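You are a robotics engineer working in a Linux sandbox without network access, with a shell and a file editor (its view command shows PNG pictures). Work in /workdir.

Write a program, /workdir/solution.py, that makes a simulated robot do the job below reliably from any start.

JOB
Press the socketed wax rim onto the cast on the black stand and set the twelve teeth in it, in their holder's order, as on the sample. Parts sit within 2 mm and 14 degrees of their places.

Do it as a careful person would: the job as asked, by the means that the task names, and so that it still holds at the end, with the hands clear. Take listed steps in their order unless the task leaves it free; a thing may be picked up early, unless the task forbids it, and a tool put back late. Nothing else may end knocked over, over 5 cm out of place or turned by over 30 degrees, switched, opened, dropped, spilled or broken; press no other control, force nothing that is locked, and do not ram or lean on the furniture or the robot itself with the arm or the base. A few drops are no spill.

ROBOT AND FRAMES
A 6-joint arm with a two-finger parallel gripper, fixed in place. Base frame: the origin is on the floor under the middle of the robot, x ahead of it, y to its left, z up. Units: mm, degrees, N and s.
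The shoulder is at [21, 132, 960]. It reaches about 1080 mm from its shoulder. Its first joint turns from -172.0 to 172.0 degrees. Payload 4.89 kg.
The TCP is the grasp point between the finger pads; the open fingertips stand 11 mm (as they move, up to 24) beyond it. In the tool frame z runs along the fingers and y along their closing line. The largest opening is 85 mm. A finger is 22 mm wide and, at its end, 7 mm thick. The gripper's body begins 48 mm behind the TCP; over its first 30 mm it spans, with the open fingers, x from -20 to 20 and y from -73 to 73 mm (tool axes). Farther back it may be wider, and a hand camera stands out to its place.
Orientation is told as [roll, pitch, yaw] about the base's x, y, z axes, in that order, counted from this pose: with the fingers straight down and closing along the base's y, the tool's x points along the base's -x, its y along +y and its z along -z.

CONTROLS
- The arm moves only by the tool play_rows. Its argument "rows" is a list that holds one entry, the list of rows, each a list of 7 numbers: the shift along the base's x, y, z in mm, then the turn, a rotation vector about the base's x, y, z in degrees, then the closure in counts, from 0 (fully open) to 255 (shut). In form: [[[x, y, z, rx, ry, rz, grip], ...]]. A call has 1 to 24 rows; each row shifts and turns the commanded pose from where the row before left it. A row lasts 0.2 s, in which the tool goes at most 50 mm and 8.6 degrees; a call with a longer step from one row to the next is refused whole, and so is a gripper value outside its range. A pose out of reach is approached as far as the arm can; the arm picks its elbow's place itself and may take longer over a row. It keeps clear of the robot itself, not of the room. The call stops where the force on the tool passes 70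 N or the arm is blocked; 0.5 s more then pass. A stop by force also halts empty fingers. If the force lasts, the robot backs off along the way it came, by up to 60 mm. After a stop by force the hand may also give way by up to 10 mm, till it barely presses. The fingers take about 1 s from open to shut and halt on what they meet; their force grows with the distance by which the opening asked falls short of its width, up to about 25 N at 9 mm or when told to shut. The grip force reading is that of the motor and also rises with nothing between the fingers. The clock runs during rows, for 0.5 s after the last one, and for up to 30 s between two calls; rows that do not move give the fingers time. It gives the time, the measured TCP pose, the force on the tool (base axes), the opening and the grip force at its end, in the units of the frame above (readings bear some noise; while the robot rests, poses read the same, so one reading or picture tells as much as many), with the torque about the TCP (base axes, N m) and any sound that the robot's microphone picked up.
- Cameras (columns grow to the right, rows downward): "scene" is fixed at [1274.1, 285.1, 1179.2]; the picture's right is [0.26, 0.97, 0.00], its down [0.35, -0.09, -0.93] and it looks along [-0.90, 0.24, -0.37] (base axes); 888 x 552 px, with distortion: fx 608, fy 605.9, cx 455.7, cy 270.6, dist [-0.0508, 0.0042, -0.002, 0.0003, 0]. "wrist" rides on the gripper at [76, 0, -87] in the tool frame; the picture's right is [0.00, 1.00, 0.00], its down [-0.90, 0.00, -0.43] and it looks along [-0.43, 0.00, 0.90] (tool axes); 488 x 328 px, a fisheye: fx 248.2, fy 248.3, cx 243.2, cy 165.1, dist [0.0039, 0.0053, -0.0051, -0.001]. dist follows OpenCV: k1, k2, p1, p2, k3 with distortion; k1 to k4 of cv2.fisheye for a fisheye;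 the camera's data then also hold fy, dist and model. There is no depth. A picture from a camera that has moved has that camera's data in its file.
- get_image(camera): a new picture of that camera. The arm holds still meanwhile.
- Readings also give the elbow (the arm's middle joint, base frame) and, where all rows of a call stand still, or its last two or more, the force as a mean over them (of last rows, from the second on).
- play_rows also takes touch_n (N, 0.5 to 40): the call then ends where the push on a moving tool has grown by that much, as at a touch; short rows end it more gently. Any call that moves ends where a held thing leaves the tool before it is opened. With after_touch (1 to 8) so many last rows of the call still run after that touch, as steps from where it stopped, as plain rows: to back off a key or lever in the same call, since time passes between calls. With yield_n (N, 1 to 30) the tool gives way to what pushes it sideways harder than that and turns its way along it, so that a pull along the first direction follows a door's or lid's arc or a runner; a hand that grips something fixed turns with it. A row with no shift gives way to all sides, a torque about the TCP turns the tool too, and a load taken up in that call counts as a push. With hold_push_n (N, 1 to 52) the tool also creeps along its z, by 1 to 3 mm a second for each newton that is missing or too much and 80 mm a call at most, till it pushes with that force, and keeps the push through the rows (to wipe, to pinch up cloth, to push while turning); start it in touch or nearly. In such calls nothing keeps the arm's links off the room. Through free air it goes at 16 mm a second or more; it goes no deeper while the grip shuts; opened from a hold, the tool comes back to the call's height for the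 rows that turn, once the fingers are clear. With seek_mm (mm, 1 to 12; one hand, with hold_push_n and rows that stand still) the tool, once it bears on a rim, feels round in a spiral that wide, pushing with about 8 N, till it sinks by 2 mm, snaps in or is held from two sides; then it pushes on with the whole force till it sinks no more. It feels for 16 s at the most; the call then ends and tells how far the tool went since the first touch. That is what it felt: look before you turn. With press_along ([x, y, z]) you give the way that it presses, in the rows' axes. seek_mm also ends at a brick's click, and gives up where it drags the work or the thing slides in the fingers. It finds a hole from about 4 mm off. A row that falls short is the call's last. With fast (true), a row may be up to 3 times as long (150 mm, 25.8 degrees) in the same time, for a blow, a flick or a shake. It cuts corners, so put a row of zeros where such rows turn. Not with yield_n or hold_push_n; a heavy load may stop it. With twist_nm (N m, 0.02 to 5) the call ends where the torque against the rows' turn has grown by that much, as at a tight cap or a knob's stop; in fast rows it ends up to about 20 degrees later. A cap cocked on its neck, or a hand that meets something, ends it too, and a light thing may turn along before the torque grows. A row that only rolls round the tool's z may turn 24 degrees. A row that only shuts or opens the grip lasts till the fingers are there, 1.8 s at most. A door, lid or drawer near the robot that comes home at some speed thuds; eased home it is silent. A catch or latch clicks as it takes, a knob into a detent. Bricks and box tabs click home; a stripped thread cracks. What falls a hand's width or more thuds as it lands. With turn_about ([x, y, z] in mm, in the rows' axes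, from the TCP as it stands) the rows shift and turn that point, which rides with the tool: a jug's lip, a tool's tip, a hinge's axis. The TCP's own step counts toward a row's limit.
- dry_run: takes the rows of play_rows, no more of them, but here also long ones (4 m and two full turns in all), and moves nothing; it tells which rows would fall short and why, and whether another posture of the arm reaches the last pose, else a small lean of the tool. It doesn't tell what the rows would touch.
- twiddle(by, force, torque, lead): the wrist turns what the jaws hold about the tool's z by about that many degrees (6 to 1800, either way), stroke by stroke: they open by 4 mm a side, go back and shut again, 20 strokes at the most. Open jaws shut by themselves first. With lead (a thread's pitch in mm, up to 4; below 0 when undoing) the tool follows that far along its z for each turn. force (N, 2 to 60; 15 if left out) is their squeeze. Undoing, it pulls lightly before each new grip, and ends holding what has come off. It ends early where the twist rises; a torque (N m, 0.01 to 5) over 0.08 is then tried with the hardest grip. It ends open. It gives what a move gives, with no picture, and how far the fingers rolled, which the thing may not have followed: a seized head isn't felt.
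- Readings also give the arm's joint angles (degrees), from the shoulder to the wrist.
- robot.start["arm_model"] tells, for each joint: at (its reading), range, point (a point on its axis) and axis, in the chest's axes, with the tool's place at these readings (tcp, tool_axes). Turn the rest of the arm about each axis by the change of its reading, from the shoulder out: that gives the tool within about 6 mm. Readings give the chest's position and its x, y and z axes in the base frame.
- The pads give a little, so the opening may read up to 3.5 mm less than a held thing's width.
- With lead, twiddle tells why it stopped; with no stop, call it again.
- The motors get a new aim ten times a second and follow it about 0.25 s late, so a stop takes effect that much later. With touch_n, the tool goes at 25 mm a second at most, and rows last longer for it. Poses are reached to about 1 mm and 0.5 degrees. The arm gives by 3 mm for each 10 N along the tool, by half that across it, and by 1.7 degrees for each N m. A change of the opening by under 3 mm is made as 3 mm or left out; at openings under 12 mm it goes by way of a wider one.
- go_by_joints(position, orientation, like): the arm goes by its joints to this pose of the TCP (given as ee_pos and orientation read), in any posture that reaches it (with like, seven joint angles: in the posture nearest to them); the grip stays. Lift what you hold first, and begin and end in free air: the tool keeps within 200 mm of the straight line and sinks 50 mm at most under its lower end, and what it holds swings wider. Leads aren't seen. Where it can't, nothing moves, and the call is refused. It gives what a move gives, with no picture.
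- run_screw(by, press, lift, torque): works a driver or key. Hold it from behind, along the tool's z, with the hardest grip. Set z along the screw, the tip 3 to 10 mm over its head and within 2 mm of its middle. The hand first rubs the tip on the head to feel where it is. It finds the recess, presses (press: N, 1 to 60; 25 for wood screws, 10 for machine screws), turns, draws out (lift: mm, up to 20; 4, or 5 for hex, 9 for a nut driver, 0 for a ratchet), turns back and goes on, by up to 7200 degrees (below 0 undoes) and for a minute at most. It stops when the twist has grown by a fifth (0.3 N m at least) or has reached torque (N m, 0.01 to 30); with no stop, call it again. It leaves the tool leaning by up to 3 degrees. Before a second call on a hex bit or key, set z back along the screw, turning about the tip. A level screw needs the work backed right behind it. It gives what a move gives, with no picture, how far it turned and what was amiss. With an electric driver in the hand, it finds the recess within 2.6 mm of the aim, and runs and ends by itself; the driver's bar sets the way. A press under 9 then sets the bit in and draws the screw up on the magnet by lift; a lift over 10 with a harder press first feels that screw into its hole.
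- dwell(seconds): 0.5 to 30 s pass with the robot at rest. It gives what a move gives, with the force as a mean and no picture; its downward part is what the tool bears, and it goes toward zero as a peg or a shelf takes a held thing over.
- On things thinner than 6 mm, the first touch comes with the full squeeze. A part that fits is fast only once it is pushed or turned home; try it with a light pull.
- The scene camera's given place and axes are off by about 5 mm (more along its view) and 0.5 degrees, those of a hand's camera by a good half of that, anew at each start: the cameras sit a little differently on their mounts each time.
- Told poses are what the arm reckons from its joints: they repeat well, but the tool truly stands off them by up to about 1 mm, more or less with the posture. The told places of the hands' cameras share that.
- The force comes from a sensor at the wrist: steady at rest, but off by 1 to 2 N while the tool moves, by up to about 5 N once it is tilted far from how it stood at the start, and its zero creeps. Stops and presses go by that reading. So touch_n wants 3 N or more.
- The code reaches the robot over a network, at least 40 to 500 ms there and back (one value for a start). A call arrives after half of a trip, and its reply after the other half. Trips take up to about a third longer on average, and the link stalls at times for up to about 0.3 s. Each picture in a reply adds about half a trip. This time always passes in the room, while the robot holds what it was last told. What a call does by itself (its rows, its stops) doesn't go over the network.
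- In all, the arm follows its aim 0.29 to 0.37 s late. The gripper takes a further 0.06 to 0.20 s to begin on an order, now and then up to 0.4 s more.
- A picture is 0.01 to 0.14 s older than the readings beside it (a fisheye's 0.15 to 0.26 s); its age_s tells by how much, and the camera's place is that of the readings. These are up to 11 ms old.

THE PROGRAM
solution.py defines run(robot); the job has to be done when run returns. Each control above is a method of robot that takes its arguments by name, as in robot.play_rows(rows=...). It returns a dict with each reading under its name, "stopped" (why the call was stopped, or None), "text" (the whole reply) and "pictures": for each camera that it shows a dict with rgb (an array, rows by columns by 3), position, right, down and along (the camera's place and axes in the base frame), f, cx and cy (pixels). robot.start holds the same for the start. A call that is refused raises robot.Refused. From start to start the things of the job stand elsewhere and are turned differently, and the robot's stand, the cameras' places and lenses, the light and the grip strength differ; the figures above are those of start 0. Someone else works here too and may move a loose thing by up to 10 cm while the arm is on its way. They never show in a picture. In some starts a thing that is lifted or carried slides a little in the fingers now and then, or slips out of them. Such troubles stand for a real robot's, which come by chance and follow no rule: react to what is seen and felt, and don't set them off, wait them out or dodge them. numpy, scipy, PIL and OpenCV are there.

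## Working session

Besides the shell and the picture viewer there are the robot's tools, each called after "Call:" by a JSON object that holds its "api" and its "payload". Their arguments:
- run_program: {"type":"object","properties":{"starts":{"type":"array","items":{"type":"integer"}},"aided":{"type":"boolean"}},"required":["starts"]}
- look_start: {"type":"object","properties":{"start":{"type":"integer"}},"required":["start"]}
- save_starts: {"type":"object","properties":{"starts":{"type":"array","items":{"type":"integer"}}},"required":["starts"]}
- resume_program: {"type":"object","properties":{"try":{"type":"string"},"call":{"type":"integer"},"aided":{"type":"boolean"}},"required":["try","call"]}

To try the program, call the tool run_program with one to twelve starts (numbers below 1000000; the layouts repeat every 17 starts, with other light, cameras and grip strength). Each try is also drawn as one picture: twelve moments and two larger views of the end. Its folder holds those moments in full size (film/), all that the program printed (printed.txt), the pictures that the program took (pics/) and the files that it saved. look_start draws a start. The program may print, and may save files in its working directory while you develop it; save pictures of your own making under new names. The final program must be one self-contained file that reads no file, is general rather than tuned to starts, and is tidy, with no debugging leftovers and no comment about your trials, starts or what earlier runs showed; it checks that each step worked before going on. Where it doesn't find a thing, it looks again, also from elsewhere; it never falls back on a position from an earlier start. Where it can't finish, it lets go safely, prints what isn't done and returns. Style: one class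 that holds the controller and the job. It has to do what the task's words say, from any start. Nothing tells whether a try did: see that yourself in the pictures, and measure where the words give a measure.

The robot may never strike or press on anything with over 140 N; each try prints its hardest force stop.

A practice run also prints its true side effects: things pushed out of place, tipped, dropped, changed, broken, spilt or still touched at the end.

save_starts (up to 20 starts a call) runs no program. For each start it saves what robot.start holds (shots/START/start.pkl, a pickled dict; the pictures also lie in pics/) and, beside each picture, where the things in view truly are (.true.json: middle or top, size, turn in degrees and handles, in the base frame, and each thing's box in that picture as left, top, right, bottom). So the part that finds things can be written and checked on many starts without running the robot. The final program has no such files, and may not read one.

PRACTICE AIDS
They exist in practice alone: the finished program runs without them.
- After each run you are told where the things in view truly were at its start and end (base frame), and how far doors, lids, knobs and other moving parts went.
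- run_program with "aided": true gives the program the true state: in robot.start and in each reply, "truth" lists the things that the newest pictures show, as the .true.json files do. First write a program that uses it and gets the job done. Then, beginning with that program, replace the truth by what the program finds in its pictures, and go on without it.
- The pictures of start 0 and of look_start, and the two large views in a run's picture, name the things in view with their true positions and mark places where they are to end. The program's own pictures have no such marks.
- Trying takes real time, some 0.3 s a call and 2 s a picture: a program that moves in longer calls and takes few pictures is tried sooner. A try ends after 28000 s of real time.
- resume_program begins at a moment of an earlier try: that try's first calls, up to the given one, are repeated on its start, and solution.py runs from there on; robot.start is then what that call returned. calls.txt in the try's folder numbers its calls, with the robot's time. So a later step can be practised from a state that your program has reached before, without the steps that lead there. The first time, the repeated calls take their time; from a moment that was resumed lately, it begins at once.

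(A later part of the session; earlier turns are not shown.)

```bash
cd /workdir/dev && wc -l main.py && sed -n 1,420p main.py
```

```text
1485 main.py
"""Press a socketed wax rim onto its cast and set the twelve teeth in it.

Poses are 4 x 4 matrices in the base frame, in mm and degrees. Things are
measured by fitting their outlines to pictures of the wrist camera, and all
motions are checked against a height map of the bench.
"""
from functools import lru_cache
from itertools import combinations, product
from types import SimpleNamespace

import cv2
import numpy as np
from numpy.linalg import inv, norm
from scipy.spatial.transform import Rotation

BENCH_HEIGHT = 780.0   # first guess, measured once the cast is found
TIP = 24.3             # nearly shut fingertips beyond the TCP
OPEN = 85.0
MAP = 600              # half the side of the height map, one cell a mm
FRONT = -222           # the bench's front edge in the map
TALLEST = 78           # the stand with the rim and the teeth
MARGINS = (1, 2, 5)    # sideways room tried when a pose is planned
UP = np.array([0.0, 0.0, 1.0])

# Rim: origin on its top face, the front of the arch toward -y.
RIM_HEIGHT = 15.7
SEAT_HEIGHT = 65.5
SOCKET_DEPTH = 4.8
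HALF_ARCH = [  # kind, x, y, direction of the arch, length, width
    ("molar", 23.45, 12.10, 79.8, 7.7, 6.6),
    ("premolar", 21.41, 3.03, 74.4, 4.3, 6.4),
    ("premolar", 19.06, -4.20, 69.0, 4.3, 6.4),
    ("canine", 15.68, -11.47, 61.0, 4.5, 5.4),
    ("narrow incisor", 11.22, -17.93, 48.4, 4.1, 3.5),
    ("wide incisor", 4.68, -23.04, 24.3, 5.8, 4.2),
]
SOCKETS = HALF_ARCH + [(k, -x, y, -a, l, w) for k, x, y, a, l, w in HALF_ARCH[::-1]]
NUMBERS = (16, 15, 14, 13, 12, 11, 21, 22, 23, 24, 25, 26)

# Teeth: origin under the peg, x along the arch. Each has the half sizes of
# its peg, then heights, half lengths and half widths of rings of its crown.
TEETH = {
    "molar": ((3.7, 3.1),
              (5.3, 6.3, 7.7, 9.1, 10.2, 11.3, 12.2, 13.2),
              (3.9, 4.64, 4.99, 5.24, 5.23, 5.08, 4.5, 3.4),
              (4.26, 4.84, 5.21, 5.42, 5.3, 5.16, 4.5, 3.4)),
    "premolar": ((2.05, 3.03),
                 (5.2, 6.0, 6.8, 8.6, 10.1, 11.5, 12.6, 13.7),
                 (2.5, 2.9, 3.19, 3.5, 3.52, 3.47, 2.8, 1.5),
                 (3.7, 4.05, 4.31, 4.6, 4.63, 4.4, 3.8, 3.0)),
    "canine": ((2.19, 2.57),
               (5.4, 6.9, 9.0, 11.1, 12.8, 14.5, 15.7, 16.3),
               (2.81, 3.55, 3.91, 3.81, 3.41, 2.24, 1.0, 0.3),
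               (3.06, 3.74, 3.98, 3.59, 2.92, 1.94, 0.9, 0.3)),
    "narrow incisor": ((1.97, 1.66),
                       (5.1, 6.5, 8.2, 10.0, 11.5, 12.9, 14.0, 14.5),
                       (2.25, 2.8, 3.14, 3.29, 3.32, 3.28, 3.1, 2.6),
                       (1.98, 2.89, 2.8, 2.41, 1.97, 1.45, 0.85, 0.4)),
    "wide incisor": ((2.76, 2.0),
                     (5.2, 6.7, 8.7, 10.7, 12.5, 14.1, 15.3, 15.9),
                     (3.11, 3.63, 4.07, 4.25, 4.32, 4.3, 4.03, 3.5),
                     (2.54, 3.26, 3.09, 2.66, 2.18, 1.59, 1.02, 0.4)),
}

# Holder: its base and its red strip.
HOLDER = [np.array(list(product(*sizes)), float)
          for sizes in (((-134, 134), (-27, 19), (0, 8)), ((-126, 126), (-9.5, 9.5), (8, 13)))]

# Ways to look at a thing, best first: the tool's lean, the elevation, the distance.
CLOSE = ((42, 45, 75), (40, 48, 100), (25, 60, 125), (0, 80, 165))
ASLANT = ((35, 46, 95), (25, 56, 125), (0, 80, 175))
OVERHEAD = ((0, 82, 140), (0, 82, 175), (15, 68, 160))

# How far a fit may move a thing: spreads of its shift and of its turn.
FREE = (3, 3, 3, 10, 10, 10)
LEVEL = (5, 5, 5, 0.05, 0.05, 10)
SLIDING = (3, 3, 0.02, 0.05, 0.05, 4)


# ---------------------------------------------------------------- geometry

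def frame(at=(0, 0, 0), yaw=0, pitch=0, roll=0):
    pose = np.eye(4)
    pose[:3, :3] = Rotation.from_euler("xyz", (roll, pitch, yaw), degrees=True).as_matrix()
    pose[:3, 3] = at
    return pose


def moved(pose, shift=(0, 0, 0), turn=None, about=None):
    """The pose turned (rotation vector) about a point, then shifted."""
    new = pose.copy()
    if turn is not None:
        about = pose[:3, 3] if about is None else about
        matrix = Rotation.from_rotvec(turn, degrees=True).as_matrix()
        new[:3, :3] = matrix @ pose[:3, :3]
        new[:3, 3] = about + matrix @ (pose[:3, 3] - about)
    new[:3, 3] += shift
    return new


def place(pose, points):
    return np.asarray(points, float) @ pose[:3, :3].T + pose[:3, 3]


def turn_between(a, b):
    return Rotation.from_matrix(b[:3, :3] @ a[:3, :3].T).as_rotvec(degrees=True)


def swing(a, b):
    """The shortest turn that takes direction a to direction b."""
    axis = np.cross(a, b)
    return unit(axis) * np.degrees(np.arctan2(norm(axis), a @ b))


def unit(vectors):
    return vectors / (norm(vectors, axis=-1, keepdims=True) + 1e-12)


def heading(vector):
    return np.degrees(np.arctan2(vector[1], vector[0]))


def wrap(angle):
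    return (angle + 180) % 360 - 180


def tilt(pose):
    return norm(swing(UP, pose[:3, 2]))


def tooth_angle(a, b):
    """The angle between two poses of a tooth, whose front is like its back."""
    return min(norm(turn_between(a, b)), norm(turn_between(a @ HALF_TURN, b)))


DOWN = frame(pitch=180)
HALF_TURN = frame(yaw=180)


# ------------------------------------------------------------------ shapes

def arch(angles):
    """Points on the middle line of the rim's wall, and outward normals."""
    sin, cos = np.sin(angles), np.cos(angles)
    return (np.c_[25.41 * sin, 34.62 - 58.62 * cos, 0 * sin],
            unit(np.c_[sin / 25.41, -cos / 58.62, 0 * sin]))


def socket_pose(index):
    """A seated tooth in the rim's frame; x points to the tooth set before."""
    _, x, y, direction, _, _ = SOCKETS[index]
    return frame((x, y, -SOCKET_DEPTH), direction)


def ring(z, a, b, power=2.0):
    angles = np.linspace(0, 2 * np.pi, 32, endpoint=False)
    cos, sin = np.cos(angles), np.sin(angles)
    radius = (abs(cos) ** power + abs(sin) ** power) ** (-1 / power)
    return np.c_[a * cos * radius, b * sin * radius, z + 0 * cos]


@lru_cache(None)
def rim_edges():
    """Points on the edges of the rim's top face, and normals off the face."""
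    line, out = arch(np.linspace(-1.3, 1.3, 53))
    points, normals = [line + 5.9 * out, line - 5.9 * out], [out, -out]
    cap = ring(0, 1, 1)[:17]
    for side in (1, -1):
        points.append((24.6 * side, 20.4, 0) + 5.85 * cap)
        normals.append(cap)
    sides = np.array([(1, 0, 0), (0, 1, 0), (-1, 0, 0), (0, -1, 0)])
    for (_, x, y, direction, length, width), share in product(SOCKETS, (-0.5, 0, 0.5)):
        pose = frame((x, y, 0), direction)
        square = sides + share * np.roll(sides, 1, axis=0)
        points.append(place(pose, square * (length / 2, width / 2, 0)))
        normals.append(-sides @ pose[:3, :3].T)
    return np.vstack(points), np.vstack(normals)


@lru_cache(None)
def solids(kind):
    """The corners of the convex parts of a thing."""
    if kind == "rim":
        top = rim_edges()[0]
        return [np.vstack([top, top * 1.08 - RIM_HEIGHT * UP])]
    if kind == "cast":
        half = [(24.78, 28.33), (32.85, 19.83), (32.71, 1.88), (18.82, -24.87), (0, -30.26)]
        block = np.array([(s * x, y, z) for x, y in half for s in (1, -1) for z in (36, 48.8)])
        line, out = arch(np.linspace(-1.2, 1.2, 17))
        ridge = np.stack([line + (0, 0.3, 49.8) + 6.8 * (np.cos(a) * out + np.sin(a) * UP)
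                          for a in np.linspace(0, np.pi, 9)], axis=1)
        return [block] + [ridge[i:i + 3].reshape(-1, 3) for i in range(0, 16, 2)]
    (a, b), *rings = TEETH[kind]
    peg = np.vstack([ring(0, a - 0.7, b - 0.7, 7), ring(1, a, b, 7),
                     ring(rings[0][0] + 0.3, a + 0.05, b + 0.05, 7)])
    return [peg, np.vstack([ring(*sizes, 2.9) for sizes in zip(*rings)])]


@lru_cache(None)
def corners(kind):
    return np.vstack(solids(kind))


def widest(kind, direction):
    """The height at which a tooth is widest in a direction across it."""
    points = corners(kind)
    return np.average(points[:, 2], weights=np.exp(points[:, :2] @ unit(direction) / 0.1))


def box(x, y, z, step):
    """Points over the faces of a box."""
    ticks = [np.linspace(a, b, int(np.ceil((b - a) / step)) + 1) for a, b in (x, y, z)]
    grid = np.stack(np.meshgrid(*ticks), -1).reshape(-1, 3)
    return grid[((grid == grid[0]) | (grid == grid[-1])).any(1)]


@lru_cache(None)
def fingers(opening):
    """The parts of both fingers in the tool's frame."""
    tip = np.interp(opening, (0, 20, 52, 75, 85), (TIP, TIP, 21, 15, 11))
    y = opening / 2
    parts = [box((-11, 11), (y, y + 7.5), (tip - 38, tip), 2.8),
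             box((-8, 8), (y + 7.5, y + 13.5), (tip - 40, tip - 6), 4),
             box((-15, 15), (y, y + 35), (tip - 66, tip - 40), 8)]
    return parts + [part * (1, -1, 1) for part in parts]


@lru_cache(None)
def hand(opening):
    """Points on the fingers, the gripper's body, the camera and the wrist."""
    return np.vstack(fingers(opening) + [
        box((-21, 21), (-76, 76), (-100, -42), 12),
        box((-56, 43), (-43, 43), (-125, -82), 12),
        box((60, 103), (-16, 16), (-122, -84), 9),
        box((-46, 46), (-46, 46), (-300, -125), 24)])


# ---------------------------------------------------------------- pictures

def sample(image, pixels, how=cv2.INTER_LINEAR):
    return cv2.remap(image, pixels.astype(np.float32), None, how,
                     borderMode=cv2.BORDER_REPLICATE)


def disc(radius):
    return cv2.getStructuringElement(cv2.MORPH_ELLIPSE, (2 * radius + 1,) * 2)


def fill(image, pixels, value):
    """Paint the convex hull of the pixels."""
    hull = cv2.convexHull(np.round(16 * pixels).astype(np.int32))
    cv2.fillConvexPoly(image, hull, value, shift=4)


def patches(mask, least, most):
    """The pixels (column, row) of each connected patch within these sizes."""
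    _, labels, stats, _ = cv2.connectedComponentsWithStats(mask.astype(np.uint8))
    return [np.argwhere(labels[y:y + h, x:x + w] == i)[:, ::-1] + (x, y)
            for i, (x, y, w, h, area) in enumerate(stats) if i and least <= area <= most]


def silhouette(parts, step):
    """Sample the outline of the union of convex sets of pixels.

    Gives for each sample the two corners that it lies between, how far
    along it lies, and its outward normal.
    """
    found, sides, first = [], [], 0
    for pixels in parts:
        a = cv2.convexHull(pixels.astype(np.float32), returnPoints=False)[:, 0]
        b = np.roll(a, -1)
        run = pixels[b] - pixels[a]
        normal = unit(run[:, ::-1] * (1, -1))
        ends = np.r_[0, np.cumsum(norm(run, axis=1))]
        along = np.arange(step / 2, ends[-1], step)
        k = np.searchsorted(ends, along) - 1
        share = ((along - ends[k]) / (ends[k + 1] - ends[k]))[:, None]
        found.append((pixels[a[k]] + share * run[k],
                      a[k] + first, b[k] + first, share, normal[k]))
        sides.append((normal, (normal * pixels[a]).sum(1)))
        first += len(pixels)
    kept = []
    for i, (pixels, *columns) in enumerate(found):
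        outside = np.ones(len(pixels), bool)
        for normal, offset in sides[:i] + sides[i + 1:]:
            outside &= (pixels @ normal.T - offset).max(1) > 0
        kept.append([column[outside] for column in columns])
    return [np.concatenate(column) for column in zip(*kept)]


def find_edges(image, pixels, normals, reach):
    """How far along each normal the image falls most steeply, and a weight."""
    steps = np.arange(-reach - 1, reach + 1.01, 0.25)
    profile = sample(image, pixels[:, None] + normals[:, None] * steps[:, None],
                     cv2.INTER_CUBIC)
    fall = profile[:, :-6] - profile[:, 6:]
    k = np.argmax(fall[:, 1:-1], axis=1) + 1
    before, peak, after = (fall[np.arange(len(k)), k + d] for d in (-1, 0, 1))
    fine = (before - after) / np.minimum(before - 2 * peak + after, -1e-6) / 8
    real = (peak >= before) & (peak >= after) & (peak > 4)
    return steps[k + 3] + np.clip(fine, -0.25, 0.25), real * np.clip(peak / 18, 0, 1)


def best_shift(outlines, reach):
    """The shift that puts outlines on the most contrast, and that contrast."""
    ticks = np.arange(-reach, reach + 1)
    shifts = np.stack(np.meshgrid(ticks, ticks), -1).reshape(-1, 1, 2)
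    fall = np.hstack([sample(image, pixels + shifts - 1.5 * normals)
                      - sample(image, pixels + shifts + 1.5 * normals)
                      for image, _, pixels, normals in outlines])
    score = np.clip(fall, -30, 30).mean(1) - 0.1 * norm(shifts[:, 0], axis=1)
    return shifts[np.argmax(score), 0], score.max()


class DentureSetter:
    """The arm's controller, the perception and the job."""

    def __init__(self, robot):
        self.robot = robot
        self.state = robot.start
        self.opening = OPEN
        self.snapped = False
        self.base = np.add(self.state["chest position"], self.state["arm_model"]["point"][0])
        picture = self.state["pictures"]["wrist"]
        self.focal = np.array([picture["f"], picture["fy"]])
        self.centre = np.array([picture["cx"], picture["cy"]])
        self.lens = np.r_[np.asarray(picture["dist"])[::-1], 1]
        camera = frame(picture["position"])
        camera[:3, :3] = Rotation.from_matrix(
            np.c_[picture["right"], picture["down"], picture["along"]]).as_matrix()
        self.eye = inv(self.tool) @ camera
        self.white = None
        self.bench = frame((0, 0, BENCH_HEIGHT))
        self.ground = np.full((2 * MAP, 2 * MAP), 120, np.float32)
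        self.maps = [self.ground]
        self.holder = self.cast = self.rim = None
        self.held = self.hold = None
        self.calibrated = self.sure = self.rim_laid = self.rim_fast = False
        self.loose = []
        self.seated = {}

    # ------------------------------------------------------------ the arm

    @property
    def tool(self):
        return frame(self.state["ee_pos"], *self.state["orientation"][::-1]) @ DOWN

    def posture(self, pose):
        """The arm's spare reach, first and last joint and inner wrist joint."""
        wrist = pose[:3, 3] - 242 * pose[:3, 2] - self.base
        first = np.arctan2(wrist[1], wrist[0]) - np.arcsin(133.3 / max(norm(wrist[:2]), 134))
        out = np.array([np.cos(first), np.sin(first), 0])
        link = unit(out * pose[2, 2] - UP * (out @ pose[:3, 2]))
        joint = wrist + 100 * link
        return SimpleNamespace(spare=814 - np.hypot(joint @ out, joint[2]),
                               first=np.degrees(first), last=-heading(link @ pose[:3, :3]),
                               joint=joint + self.base)

    def reaches(self, pose, lift=0):
        arm = self.posture(moved(pose, lift * UP))
        limit = 171 if pose[2, 2] < -0.97 else 160
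        around = arm.joint + ring(0, 45, 45)
        return (arm.spare > 0 and abs(arm.last) < limit
                and self.above(around, self.maps[-1]).min() > 62)

    def between(self, a, b, step):
        """Poses from a to b, turning the way that the last joint allows."""
        leans = [swing(-UP, pose[:3, 2]) for pose in (a, b)]
        yaws = [heading(-moved(pose, turn=-lean)[:3, 0]) for pose, lean in zip((a, b), leans)]
        arm_a, arm_b = self.posture(a), self.posture(b)
        spin = arm_b.first - arm_b.last - arm_a.first + arm_a.last
        spin += wrap(yaws[1] - yaws[0] - spin)
        shift, lean = b[:3, 3] - a[:3, 3], leans[1] - leans[0]
        angle = np.hypot(spin, norm(lean)) + 0.4 * min(abs(spin), norm(lean))
        count = int(max(norm(shift) / step, angle / 8.3)) + 1
        return [moved(frame(a[:3, 3] + t * shift, yaws[0] + t * spin) @ DOWN,
                      turn=leans[0] + t * lean) for t in np.arange(1, count + 1) / count]

    def drawn_in(self, pose):
        """The pose, shifted toward the robot as far as its reach demands."""
        inward = unit((self.base - pose[:3, 3]) * (1, 1, 0))
        for _ in range(3):
            pose = moved(pose, inward * max(0, -1 - self.posture(pose).spare))
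        return pose

    def row(self, shift=(0, 0, 0), turn=(0, 0, 0)):
        closure = int(np.clip(round(255 - 3 * self.opening), 0, 255))
        return [*map(float, shift), *map(float, turn), closure]

    def rows(self, a, b, step):
        poses = [a] + [self.drawn_in(pose) for pose in self.between(a, b, step)]
        return [self.row(q[:3, 3] - p[:3, 3], turn_between(p, q))
                for p, q in zip(poses, poses[1:])]

    def play(self, rows, **options):
        """Run the rows; False if something stopped them."""
        for i in range(0, len(rows), 24):
            self.state = self.robot.play_rows(rows=[rows[i:i + 24]], **options)
            self.snapped |= any(line.startswith("heard") and "snap" in line
                                for line in self.state["text"].splitlines())
            if self.held:
                thing = self.held
                thing.pose = self.tool @ self.hold
                if self.state["grip_width"] < self.opening + 1:
                    self.held = None
                    raise RuntimeError(f"the {thing.kind} slipped out of the fingers")
            if self.state["stopped"]:
                return False
        return True

    def glide(self, goal, step=20, **options):
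        return self.play(self.rows(self.tool, goal, step) + [self.row()], **options)

    def trim(self, goal):
        """Take out what the arm's coarse steps have left of a move."""
        for _ in range(3):
            if (abs(goal[:3, 3] - self.tool[:3, 3]).max() < 0.7
                    and norm(turn_between(self.tool, goal)) < 1):
                return
            self.glide(goal, touch_n=4)
```

```bash
cd /workdir/dev && sed -n 420,960p main.py
```

```text
            self.glide(goal, touch_n=4)

    def rise(self, height):
        goal = moved(self.tool, height * UP)
        if not self.glide(goal, 6):
            self.glide(goal, 6)

    def feel_down(self, depth, step=1.0):
        """Go straight down; True if something was touched."""
        count = int(depth / step) + 1
        rows = [self.row(-depth / count * UP)] * count
        return not self.play(rows + [self.row()], touch_n=3)

    def jaws(self, opening):
        self.opening = opening
        self.play([self.row()])

    def travel(self, goal, opening=OPEN):
        """Go up, over everything on the way, and gently down to the goal."""
        goal = self.drawn_in(goal)
        opening = self.opening if self.held else opening
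        for _ in range(3):
            here = self.tool
            far = norm(goal[:2, 3] - here[:2, 3]) > 60
            heights = np.maximum(self.maps[-1], TALLEST if far else 15)
            level = 12 + max(pose[2, 3] - self.room(pose, width, heights)
                             for pose in [here] + self.between(here, goal, 10)
                             for width in (self.opening, opening))
            a, b = (self.drawn_in(moved(pose, max(0, level - pose[2, 3]) * UP))
                    for pose in (here, goal))
            rows = self.rows(here, a, 25)
            self.opening = opening
            self.play(rows + [self.row()] + self.rows(a, b, 40) + [self.row()])
            if norm(self.state["ft_force"]) > 15:
                break
            if norm(b[:3, 3] - self.tool[:3, 3]) < 10 and norm(turn_between(self.tool, b)) < 3:
                if level > goal[2, 3] + 1:
                    self.glide(goal, touch_n=5)
                if norm(goal[:3, 3] - self.tool[:3, 3]) < 3:
                    return
                break
        raise RuntimeError("the arm did not get to its goal")

    # --------------------------------------------------------- the camera

    def look(self):
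        """Take a picture, and work out its colour channels."""
        rgb = self.robot.get_image(camera="wrist")["pictures"]["wrist"]["rgb"]
        return self.develop(np.asarray(rgb, np.float32), self.tool, self.state["grip_width"])

    def develop(self, rgb, pose, opening):
        middle = rgb[90:200:2, 120:370:2].reshape(-1, 3)
        light = middle.mean(1)
        grey = (np.ptp(middle, axis=1) < 0.35 * light) & (light > 15) & (light < 190)
        white = np.median(middle[grey] / light[grey, None], axis=0) if grey.any() else np.ones(3)
        balance = white if self.white is None else self.white
        rgb = np.minimum(rgb / balance, 255 / balance.max()).astype(np.float32)
        r, g, b = cv2.split(rgb)
        view = SimpleNamespace(pose=pose, opening=round(opening), white=white,
                               rim=0.6 * r + 0.4 * g, cast=2 * (g - r),
                               tooth=(r + g + b) / 3 + 2.5 * (np.minimum(r, g) - b))
        r, g, b = cv2.split(cv2.GaussianBlur(rgb, (0, 0), 0.8))
        view.light = (r + g + b) / 3 + 10
        view.glare = np.minimum(r, g) > 225 / balance.max()
        view.yellow = (np.minimum(r, g) - b) / view.light
        view.red = (r - g) / view.light
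        view.warm = np.maximum(view.red, view.yellow)
        bright = view.light > 1.7 * (np.median(light) + 10)
        view.teal = bright * (np.minimum(g, b) - r - 0.5 * abs(g - b)) / view.light
        view.colour = np.maximum(np.ptp([r, g, b], axis=0) / view.light, bright)
        return view

    def project(self, view, points):
        q = place(inv(view.pose @ self.eye), points)
        radius = norm(q[..., :2], axis=-1, keepdims=True) + 1e-9
        angle = np.minimum(np.arctan2(radius, q[..., 2:]), 1.4)
        return q[..., :2] / radius * angle * np.polyval(self.lens, angle ** 2) * self.focal \
            + self.centre

    def rays(self, view, pixels):
        """The camera's place and the directions in which it sees the pixels."""
        camera = view.pose @ self.eye
        flat = (pixels - self.centre) / self.focal
        angle = radius = norm(flat, axis=-1, keepdims=True) + 1e-9
        for _ in range(3):
            angle = radius / np.polyval(self.lens, np.minimum(angle, 1.4) ** 2)
        local = np.concatenate([flat / radius * np.sin(angle), np.cos(angle)], -1)
        return camera[:3, 3], local @ camera[:3, :3].T

    def aim(self, point, yaw, lean, elevation, distance):
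        """The tool pose, camera side leaning down, that looks at a point."""
        pose = frame(point, yaw, -lean) @ DOWN
        sight = frame(yaw=yaw, pitch=elevation)[:3, 0]
        return moved(pose, -distance * sight - pose[:3, :3] @ self.eye[:3, 3])

    def hidden(self, view, things=()):
        """A mask of the picture's border, the fingers and the given things."""
        mask = np.ones(view.light.shape, np.uint8)
        cv2.circle(mask, tuple(int(c) for c in self.centre), int(1.03 * self.focal[0]), 0, -1)
        mask[[0, 1, -2, -1]] = mask[:, [0, 1, -2, -1]] = 1
        for thing in filter(None, things):
            pose = view.pose @ self.hold if thing is self.held else thing.pose
            fill(mask, self.project(view, place(pose, corners(thing.kind))), 1)
        mask = cv2.dilate(mask, disc(2))
        for part in fingers(view.opening + 3):
            fill(mask, self.project(view, place(view.pose, part)), 1)
        return mask

    def set_teeth(self, rim):
        """The teeth that are in their sockets, given the rim's pose."""
        return [SimpleNamespace(kind=SOCKETS[index][0], pose=rim.pose @ seat)
                for index, seat in self.seated.items()]

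    def outline(self, kind, pose, view):
        """Points of a thing's outline, their pixels and their normals."""
        if kind == "rim":
            points, out = rim_edges()
            pixels = self.project(view, place(pose, points))
            along = self.project(view, place(pose, points + 0.1 * np.cross(out, UP))) - pixels
            return place(pose, points), pixels, unit(along[:, ::-1] * (1, -1))
        if kind == "crowns":
            parts = [place(pose @ seat, solids(SOCKETS[index][0])[1])
                     for index, seat in self.seated.items()]
        else:
            parts = [place(pose, part) for part in solids(kind)]
        a, b, share, normals = silhouette([self.project(view, part) for part in parts],
                                          4 if kind == "cast" else 1.5)
        points = np.vstack(parts)
        points = points[a] * (1 - share) + points[b] * share
        return points, self.project(view, points), normals

    def visible(self, thing, view):
        """The unhidden outlines of a thing, each with the channel that shows it.

        The rim is also known by the crowns of the teeth in it.
        """
        held = [] if self.held is thing else [self.held]
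        teeth = self.set_teeth(thing if thing.kind == "rim" else self.rim)
        parts = [(thing.kind, held + teeth, 0)]
        if thing.kind == "rim" and teeth:
            parts.append(("crowns", held, thing.pose[2, 3] + 2))
        elif thing.kind in TEETH and self.rim_fast and self.middle(thing)[2] > self.rim.pose[2, 3]:
            parts = [(thing.kind, held + teeth, self.rim.pose[2, 3] + 0.8)]
        outlines = []
        for kind, others, lowest in parts:
            points, pixels, normals = self.outline(kind, thing.pose, view)
            covered = sample(self.hidden(view, others), pixels[None], cv2.INTER_NEAREST)[0]
            seen = (covered == 0) & (points[:, 2] > lowest)
            if seen.sum() >= 8:
                outlines.append((getattr(view, kind, view.tooth),
                                 points[seen], pixels[seen], normals[seen]))
        return outlines

    def matches(self, thing, view, reach, jump):
        """Match the visible outline of a thing to the picture.

        Gives the outline's points, the normals of the planes of sight through
        their edges (scaled to pixels a mm), their misses and their weights.
        """
        outlines = self.visible(thing, view)
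        shift = best_shift(outlines, jump)[0] if jump and outlines else np.zeros(2)
        found = []
        for image, points, pixels, normals in outlines:
            miss, weight = find_edges(image, pixels + shift, normals, reach)
            origin, sight = self.rays(view, pixels)
            along = self.rays(view, pixels + normals[:, ::-1] * (1, -1))[1]
            across = self.rays(view, pixels + normals)[1]
            planes = unit(np.cross(sight, along))
            planes /= ((planes * across).sum(1) * norm(points - origin, axis=1))[:, None]
            found.append((points, planes, miss + normals @ shift, weight))
        return [np.concatenate(column) for column in zip(*found)]

    def fit(self, thing, views, spread, jump=0, axes=np.eye(3), calibrate=False):
        """Fit a thing's pose, and if asked the camera's mount, to pictures.

        The spread holds in the given axes; jump is how many pixels off the
        outline may be at first. Gives the misfit, from 0 (perfect) to 1.
        """
        views = [SimpleNamespace(**vars(view)) for view in views]
        spreads = np.r_[spread, np.repeat((3, 0.4), 3) if calibrate else np.full(6, 1e-4), 0.1,
                        np.full(3 * len(views), 0.08 if len(views) > 1 else 1e-4)]
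        total = np.zeros(len(spreads))
        misfit = 1.0
        rounds = [(3, 6, jump)] * (3 if calibrate else 1)
        for reach, scale, leap in rounds + [(3, 1.5, 0), (2, 1, 0), (2, 0.6, 0), (1.5, 0.5, 0)]:
            matrix, vector = np.diag(spreads ** -2), -total / spreads ** 2
            misses = []
            for i, view in enumerate(views):
                found = self.matches(thing, view, reach, leap)
                if not found:
                    continue
                points, planes, miss, weight = found
                miss = miss - total[12]
                camera = view.pose @ self.eye
                slopes = np.c_[
                    planes @ axes, np.radians(np.cross(points - thing.pose[:3, 3], planes)) @ axes,
                    -planes @ view.pose[:3, :3],
                    -np.radians(np.cross(points - camera[:3, 3], planes)) @ view.pose[:3, :3],
                    np.ones(len(miss)), -planes]
                weighted = slopes.T * weight / (1 + (miss / scale) ** 2) / 0.6 ** 2
                index = np.r_[:13, 13 + 3 * i:16 + 3 * i]
                matrix[np.ix_(index, index)] += weighted @ slopes
                vector[index] += weighted @ miss
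                misses.append(np.where(weight > 0.3, miss ** 2 / (miss ** 2 + 0.5), 1))
            if not misses:
                return 1.0
            step = np.linalg.solve(matrix, vector)
            total += step
            thing.pose = moved(thing.pose, axes @ step[:3], axes @ step[3:6])
            if calibrate:
                self.eye = moved(self.eye, step[6:9], step[9:12])
            for view, shift in zip(views, step[13:].reshape(-1, 3)):
                view.pose = moved(view.pose, shift)
            misfit = np.concatenate(misses).mean()
        return misfit

    def find_yaw(self, thing, view):
        """Find how the cast or the rim is turned, from a picture from above."""
        trials = [SimpleNamespace(kind=thing.kind, pose=frame(thing.pose[:3, 3], yaw))
                  for yaw in range(0, 360, 5)]
        trials.sort(key=lambda trial: -best_shift(self.visible(trial, view), 24)[1])
        thing.pose = min(trials[:8], key=lambda trial: self.fit(trial, [view], LEVEL, 24)).pose

    # ----------------------------------------------------- the height map

    def cells(self, points):
        return place(inv(self.bench), points)[..., :2] + MAP

    def above(self, points, heights):
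        """How high each point is over a height map."""
        x, y = np.clip(np.round(self.cells(points)), 0, 2 * MAP - 1).astype(int).T
        return points[..., 2] - self.bench[2, 3] - heights[y, x]

    def room(self, pose, opening, heights):
        """How far the hand, with what it holds, is above a height map."""
        points = hand(round(opening))
        if self.held:
            points = np.vstack([points, place(self.hold, corners(self.held.kind))])
        return self.above(place(pose, points), heights).min()

    def chart(self, without=None):
        """Enter the stand, the rim and the teeth in the height maps."""
        blocks = []
        if self.cast:
            blocks += [place(self.cast.pose, part)
                       for part in [ring(36, 45, 45), *solids("cast")]]
        if self.rim and self.rim is not without and self.rim is not self.held:
            line, out = arch(np.linspace(-1.42, 1.42, 25))
            for half, drop in ((5.5, 0), (8, 7)):
                wall = np.stack([line + half * out, line - half * out], axis=1) - drop * UP
                blocks += [place(self.rim.pose, wall[i:i + 2].reshape(-1, 3)) for i in range(24)]
            blocks.append(place(self.rim.pose, line[2:-2] - 12 * UP))
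        blocks += [place(tooth.pose, corners(tooth.kind) if tooth.kind else ring(17, 9, 9))
                   for tooth in self.loose + self.set_teeth(self.rim) if tooth is not without]
        heights = np.zeros_like(self.ground)
        for block in sorted(blocks, key=lambda points: points[:, 2].max()):
            fill(heights, self.cells(block), float(block[:, 2].max() - self.bench[2, 3]))
        heights = np.maximum(heights, self.ground)
        self.maps = [cv2.dilate(heights, disc(margin)) for margin in MARGINS]

    def top_view(self, views, channel, height):
        """A channel of each picture laid on a level plane; NaN where unseen."""
        x, y = np.meshgrid(*[np.arange(-MAP, MAP, 4) + 1.5] * 2)
        plane = place(self.bench, np.stack([x, y, height + 0 * x], -1))
        layers = []
        for view in views:
            pixels = cv2.resize(self.project(view, plane), None, fx=4, fy=4)
            unseen = cv2.dilate(self.hidden(view, [self.held]), disc(12)) > 0
            unseen[240:] = True
            layers.append(sample(np.where(unseen, np.float32("nan"), getattr(view, channel)),
                                 pixels))
        return np.array(layers)

    def footprint(self, views, channel, height):
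        """The least value that any picture shows for each cell of a plane."""
        return np.nan_to_num(np.fmin.reduce(self.top_view(views, channel, height)))

    def find_holder(self, views):
        """The pose of the holder's red strip, y pointing away from the robot."""
        red = self.footprint(views, "red", 13)
        for level in (0.6, 0.4, 0.25):
            for patch in patches(red > level, 2500, 8000):
                middle, size, angle = cv2.minAreaRect(patch.astype(np.float32))
                if 230 < max(size) < 290 and min(size) < 34:
                    pose = self.bench @ frame((middle[0] - MAP, middle[1] - MAP, 0),
                                              angle + 90 * (size[0] < size[1]))
                    return pose if pose[:2, 1] @ pose[:2, 3] > 0 else pose @ HALF_TURN
        return None

    def square_bench(self, views):
        """Line the map up with the bench's orange front edge."""
        points = np.argwhere(self.footprint(views, "red", 0) > 0.12)[:, ::-1] - MAP
        points = points[(points[:, 1] < -100) & (abs(points[:, 0] + 80) < 280)]
        lines = []
        for yaw in np.arange(-30, 30, 0.25):
            offsets = np.round(points @ frame(yaw=yaw)[:2, 1]).astype(int) + 2 * MAP
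            counts = np.convolve(np.bincount(offsets, minlength=4 * MAP),
                                 [-1, -1, 0, 0, 0, 1, 2, 1, 0, 0, 0, -1, -1], "same")
            lines.append((counts.max(), yaw, np.argmax(counts) - 2 * MAP))
        strength, yaw, offset = max(lines)
        if strength > 700:
            self.bench = self.bench @ frame(yaw=yaw) @ frame((0, offset - FRONT, 0))

    def blobs(self, views):
        """The cells under each bulky thing that stands out from the bench."""
        mask = (self.footprint(views, "colour", 1) > 0.12).astype(np.uint8)
        mask[:MAP + FRONT + 6] = 0
        mask = cv2.morphologyEx(mask, cv2.MORPH_CLOSE, disc(2))
        fill(mask, self.cells(place(self.holder, HOLDER[0])), 0)
        outlines = cv2.findContours(mask, cv2.RETR_EXTERNAL, cv2.CHAIN_APPROX_SIMPLE)[0]
        cv2.drawContours(mask, outlines, -1, 1, -1)
        return [patch for patch in patches(cv2.morphologyEx(mask, cv2.MORPH_OPEN, disc(10)), 400, 15000)
                if (abs(patch.mean(0) - MAP) < (280, 190)).all()]

    def map_ground(self, views):
        """Map the holder, the sample and all that stands behind them."""
        holder = self.find_holder(views)
        if holder is None:
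            raise RuntimeError("the tooth holder was not found")
        self.holder = holder
        ground = np.zeros_like(self.ground)
        ground[MAP + 70:, MAP + 25:] = ground[MAP + 70:, :MAP - 210] = ground[MAP + 110:] = 30
        ground[MAP + 240:] = ground[MAP + 60:, :MAP - 370] = 200
        for part in HOLDER:
            fill(ground, self.cells(place(holder, part)), part[:, 2].max())
        known = [self.cells(thing.pose[:3, 3]) for thing in (self.cast, self.rim) if thing]
        for patch in self.blobs(views):
            block = np.zeros_like(ground)
            if len(patch) > 4500 and patch[:, 1].mean() < MAP:
                fill(block, cv2.boxPoints(cv2.minAreaRect(patch.astype(np.float32))), 1)
                block = 3 * block + 33 * cv2.erode(block, disc(5)) + 12 * cv2.erode(block, disc(11))
            elif all(norm(patch.mean(0) - middle) > 40 for middle in known):
                fill(block, patch, 35)
            ground = np.maximum(ground, block)
        self.ground = ground

    # ----------------------------------------------------- finding things

    def find_bench(self):
        """Look round for the tooth holder; the bench is mapped from there."""
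        for radius, bearing in product((660, 560), (35, 50, 20, 70, 0)):
            self.travel(frame(yaw=bearing) @ frame((radius, 0, BENCH_HEIGHT + 310), 0, -20) @ DOWN)
            self.bench = frame((*self.tool[:2, 3], BENCH_HEIGHT))
            holder = self.find_holder([self.look()])
            if holder is not None:
                self.bench = holder
                return
        raise RuntimeError("the tooth holder was not found")

    def survey(self, shift=0):
        """Take pictures of the whole work place from above."""
        yaw = heading(self.bench[:3, 1])
        views = []
        for x, y in ((-210, -70), (-210, -210), (-20, -210), (170, -210), (190, -70),
                     (60, -50), (-70, -30)):
            spot = place(self.bench, (x - shift, y + shift, 0))
            self.travel(self.aim(spot, yaw, 0, 90, 250))
            views.append(self.look())
        self.white = np.median([view.white for view in views], axis=0)
        return views

    def lone_spot(self, mask):
        """How well a mask shows a lone thing of the rim's size, and where."""
        mask = mask.astype(np.float32)
        score = cv2.blur(mask, (52, 52)) - 1.5 * cv2.blur(mask, (100, 100))
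        score = cv2.GaussianBlur(score, (0, 0), 6)
        score[self.ground > 35] = score[:MAP + FRONT] = score[MAP + 130:] = 0
        _, best, _, (x, y) = cv2.minMaxLoc(score)
        return best, self.bench @ frame((x - MAP, y - MAP, 0))

    def spot_cast(self, views):
        """The cast is teal, though glare may whiten most of it."""
        layers = self.top_view(views, "teal", 49)
        votes = (layers > 0.025).sum(0)
        teal = ((votes > 1) & (2 * votes >= np.isfinite(layers).sum(0))).astype(np.uint8)
        score, pose = self.lone_spot(cv2.morphologyEx(teal, cv2.MORPH_CLOSE, disc(14))
                                     * (self.footprint(views, "colour", 49) > 0.08))
        if score < 0.12:
            raise RuntimeError("the cast was not found")
        return SimpleNamespace(kind="cast", pose=pose)

    def spot_rim(self, views):
        """Look for the rim on the bench and on the stand, the likelier first."""
        for height in sorted((RIM_HEIGHT, SEAT_HEIGHT), reverse=self.rim_laid):
            pink = (self.top_view(views, "red", height - 5) > 0.25).sum(0) > 1
            pink = cv2.dilate(pink.astype(np.uint8), disc(4))
            score, pose = self.lone_spot(pink * (self.footprint(views, "warm", height - 5) > 0.12))
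            if score > 0.22:
                return SimpleNamespace(kind="rim", pose=moved(pose, height * UP))
        raise RuntimeError("the wax rim was not found")

    def ivory(self, view):
        """A mask of the pixels that may show a tooth."""
        relief = cv2.morphologyEx(view.tooth, cv2.MORPH_TOPHAT, np.ones((61, 61), np.uint8))
        gaudy = cv2.dilate(cv2.erode((view.yellow > 0.42).astype(np.uint8), disc(1)), disc(3))
        return (((view.yellow > 0.075) | view.glare) & (view.yellow < 0.38) & (gaudy == 0)
                & (abs(view.red - 0.07) < 0.16) & (relief > 0.45 * view.tooth) & (relief > 50)
                & (self.hidden(view, [self.held, *self.set_teeth(self.rim)]) == 0))

    def spot_teeth(self, views):
        """Renew the list of loose teeth from ivory specks whose rays meet."""
        origins, sights, owners = [], [], []
        for i, view in enumerate(views):
            for patch in patches(self.ivory(view), 6, 450):
                if np.ptp(patch, axis=0).max() < 30:
                    origin, sight = self.rays(view, patch.mean(0))
                    origins.append(origin)
                    sights.append(sight)
                    owners.append(i)
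        if not owners:
            self.loose = []
            return
        origins, sights, owners = np.array(origins), np.array(sights), np.array(owners)
        across = np.eye(3) - sights[:, :, None] * sights[:, None]

        def meet(rays):
            return np.linalg.solve(across[rays].sum(0) + 1e-9 * np.eye(3),
                                   np.einsum("nij,nj->i", across[rays], origins[rays]))

        meetings = []
        for pair in combinations(range(len(owners)), 2):
            point = meet(list(pair))
            if abs(point[2] - self.bench[2, 3] - 40) < 45 and self.on_bench(point):
                miss = norm(np.einsum("nij,nj->ni", across, point - origins), axis=1)
                rays = np.flatnonzero(miss < 3.5)
                meetings.append((np.sum(miss[rays] - 7), rays))
        free, teeth = np.ones(len(owners), bool), []
        for _, rays in sorted(meetings, key=lambda meeting: meeting[0]):
            rays = rays[free[rays]]
            if len(set(owners[rays])) < 2:
                continue
            free[rays] = False
            point = meet(rays)
            if self.on_bench(point) and all(norm(point - self.middle(t)) > 8 for t in teeth):
                known = [tooth for tooth in self.loose if norm(point - self.middle(tooth)) < 4]
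                teeth.append(known[0] if known else self.speck(point))
        self.loose = teeth

    def on_bench(self, point):
        """Could this be the middle of a tooth on the bench, holder or stand?"""
        if norm(point[:2] - self.cast.pose[:2, 3]) < 46:
            return 0 < point[2] - self.bench[2, 3] < 80
        x, y = self.cells(point) - MAP
        heights = self.above(point + ring(0, 5, 5), self.ground)
        return (y > FRONT + 3 and x < 300 and point[2] - self.bench[2, 3] < 27
                and (abs(heights - 6) < 8).any())

    @staticmethod
    def speck(point):
        """What may be a tooth, and has yet to be inspected."""
        return SimpleNamespace(kind=None, pose=frame(point - 8 * UP))

    @staticmethod
    def middle(tooth):
        return place(tooth.pose, 8 * UP)

    def viewpoint(self, point, taken, styles):
        """The best free pose to see a point from, unlike the bearings taken."""
        options = []
        last = self.posture(self.tool).last
        opening = self.opening if self.held else OPEN
        for (rank, style), yaw in product(enumerate(styles), range(0, 360, 15)):
            pose = self.aim(point, yaw, *style)
            apart = min([abs(wrap(2 * (yaw - other))) / 2 + abs(wrap(yaw - other)) / 9
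                         for other in taken] + [65])
            arm = self.posture(pose)
            cost = 14 * rank - apart + abs(arm.last - last) / 15 + abs(arm.last) / 30
            options.append((cost, yaw, pose))
        for _, yaw, pose in sorted(options, key=lambda option: option[0]):
            sight = unit((pose @ self.eye)[:3, 3] - point)
            line = point - 3 * UP + np.arange(12, 75, 3)[:, None] * sight
            if (self.reaches(pose, 15) and self.above(line, self.maps[-1]).min() > 0
                    and self.room(pose, opening, self.maps[-1]) > 9):
                return yaw, pose
        return None

    def look_at(self, point, taken, styles=CLOSE):
        found = self.viewpoint(point, taken, styles)
        if not found:
            raise RuntimeError("there is no free place to look from")
        taken.append(found[0])
        self.travel(found[1])
        return self.look()

    def tangent_planes(self, view, point):
        """Planes of sight that touch the ivory patch seen near a point."""
        scale = self.focal[0] / norm(point - (view.pose @ self.eye)[:3, 3])
        found = patches(cv2.morphologyEx(self.ivory(view).astype(np.uint8), cv2.MORPH_OPEN,
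                                         disc(1)), 18 * scale ** 2, 230 * scale ** 2)
        aimed = self.project(view, point)
        patch = min(found, key=lambda pixels: norm(pixels.mean(0) - aimed), default=None)
        if patch is None or norm(patch.mean(0) - aimed) > 11 * scale:
            return None
        a, b, share, normals = silhouette([patch], 1)
        pixels = patch[a] * (1 - share) + patch[b] * share
        miss, weight = find_edges(view.tooth, pixels, normals, 2.5)
        pixels += normals * (miss * (weight > 0))[:, None]
        outward = ring(0, 1, 1)[:, :2]
        touch = pixels[np.argmax(pixels @ outward.T, axis=0)]
        origin, sight = self.rays(view, touch)
        planes = unit(np.cross(sight, self.rays(view, touch + outward[:, ::-1] * (1, -1))[1]))
        return np.c_[planes, planes @ (origin - point)]

    def guesses(self, planes, point, kinds):
        """Standing and lying teeth that fit between the planes, best first."""
        normals, offsets = planes[:, :3], planes[:, 3]
        found = []
        for kind in kinds:
            flat = 98 if "incisor" in kind else 80
            for pitch, roll, span in ((0, 0, 180), (80, 0, 360), (0, flat, 360)):
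                for yaw in range(0, span, 10):
                    pose = frame(point, yaw, pitch, roll) @ frame(-8 * UP)
                    gaps = offsets - ((place(pose, corners(kind)) - point) @ normals.T).max(0)
                    miss = np.zeros(len(gaps))
                    for _ in range(3):
                        weighted = normals.T / (1 + (miss / 0.5) ** 2)
                        shift = np.linalg.solve(weighted @ normals + 0.01 * np.eye(3),
                                                weighted @ gaps)
                        miss = gaps - normals @ shift
                    found.append(SimpleNamespace(kind=kind, pose=moved(pose, shift),
                                                 misfit=np.log1p((miss / 0.4) ** 2).mean()))
        return self.distinct(found, 7)

    @staticmethod
    def distinct(guesses, count):
        kept = []
        for guess in sorted(guesses, key=lambda guess: guess.misfit):
            if len(kept) < count and all(guess.kind != other.kind
                                         or tooth_angle(guess.pose, other.pose) > 35
                                         for other in kept):
                kept.append(guess)
        return kept

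    def recognise(self, views, point, kinds):
        """The two best explanations of the tooth that is seen near a point."""
        planes = [self.tangent_planes(view, point) for view in views]
        planes = [found for found in planes if found is not None]
        if len(planes) < 2:
            return []
        guesses = self.guesses(np.vstack(planes), point, kinds)
        for guess in guesses:
```

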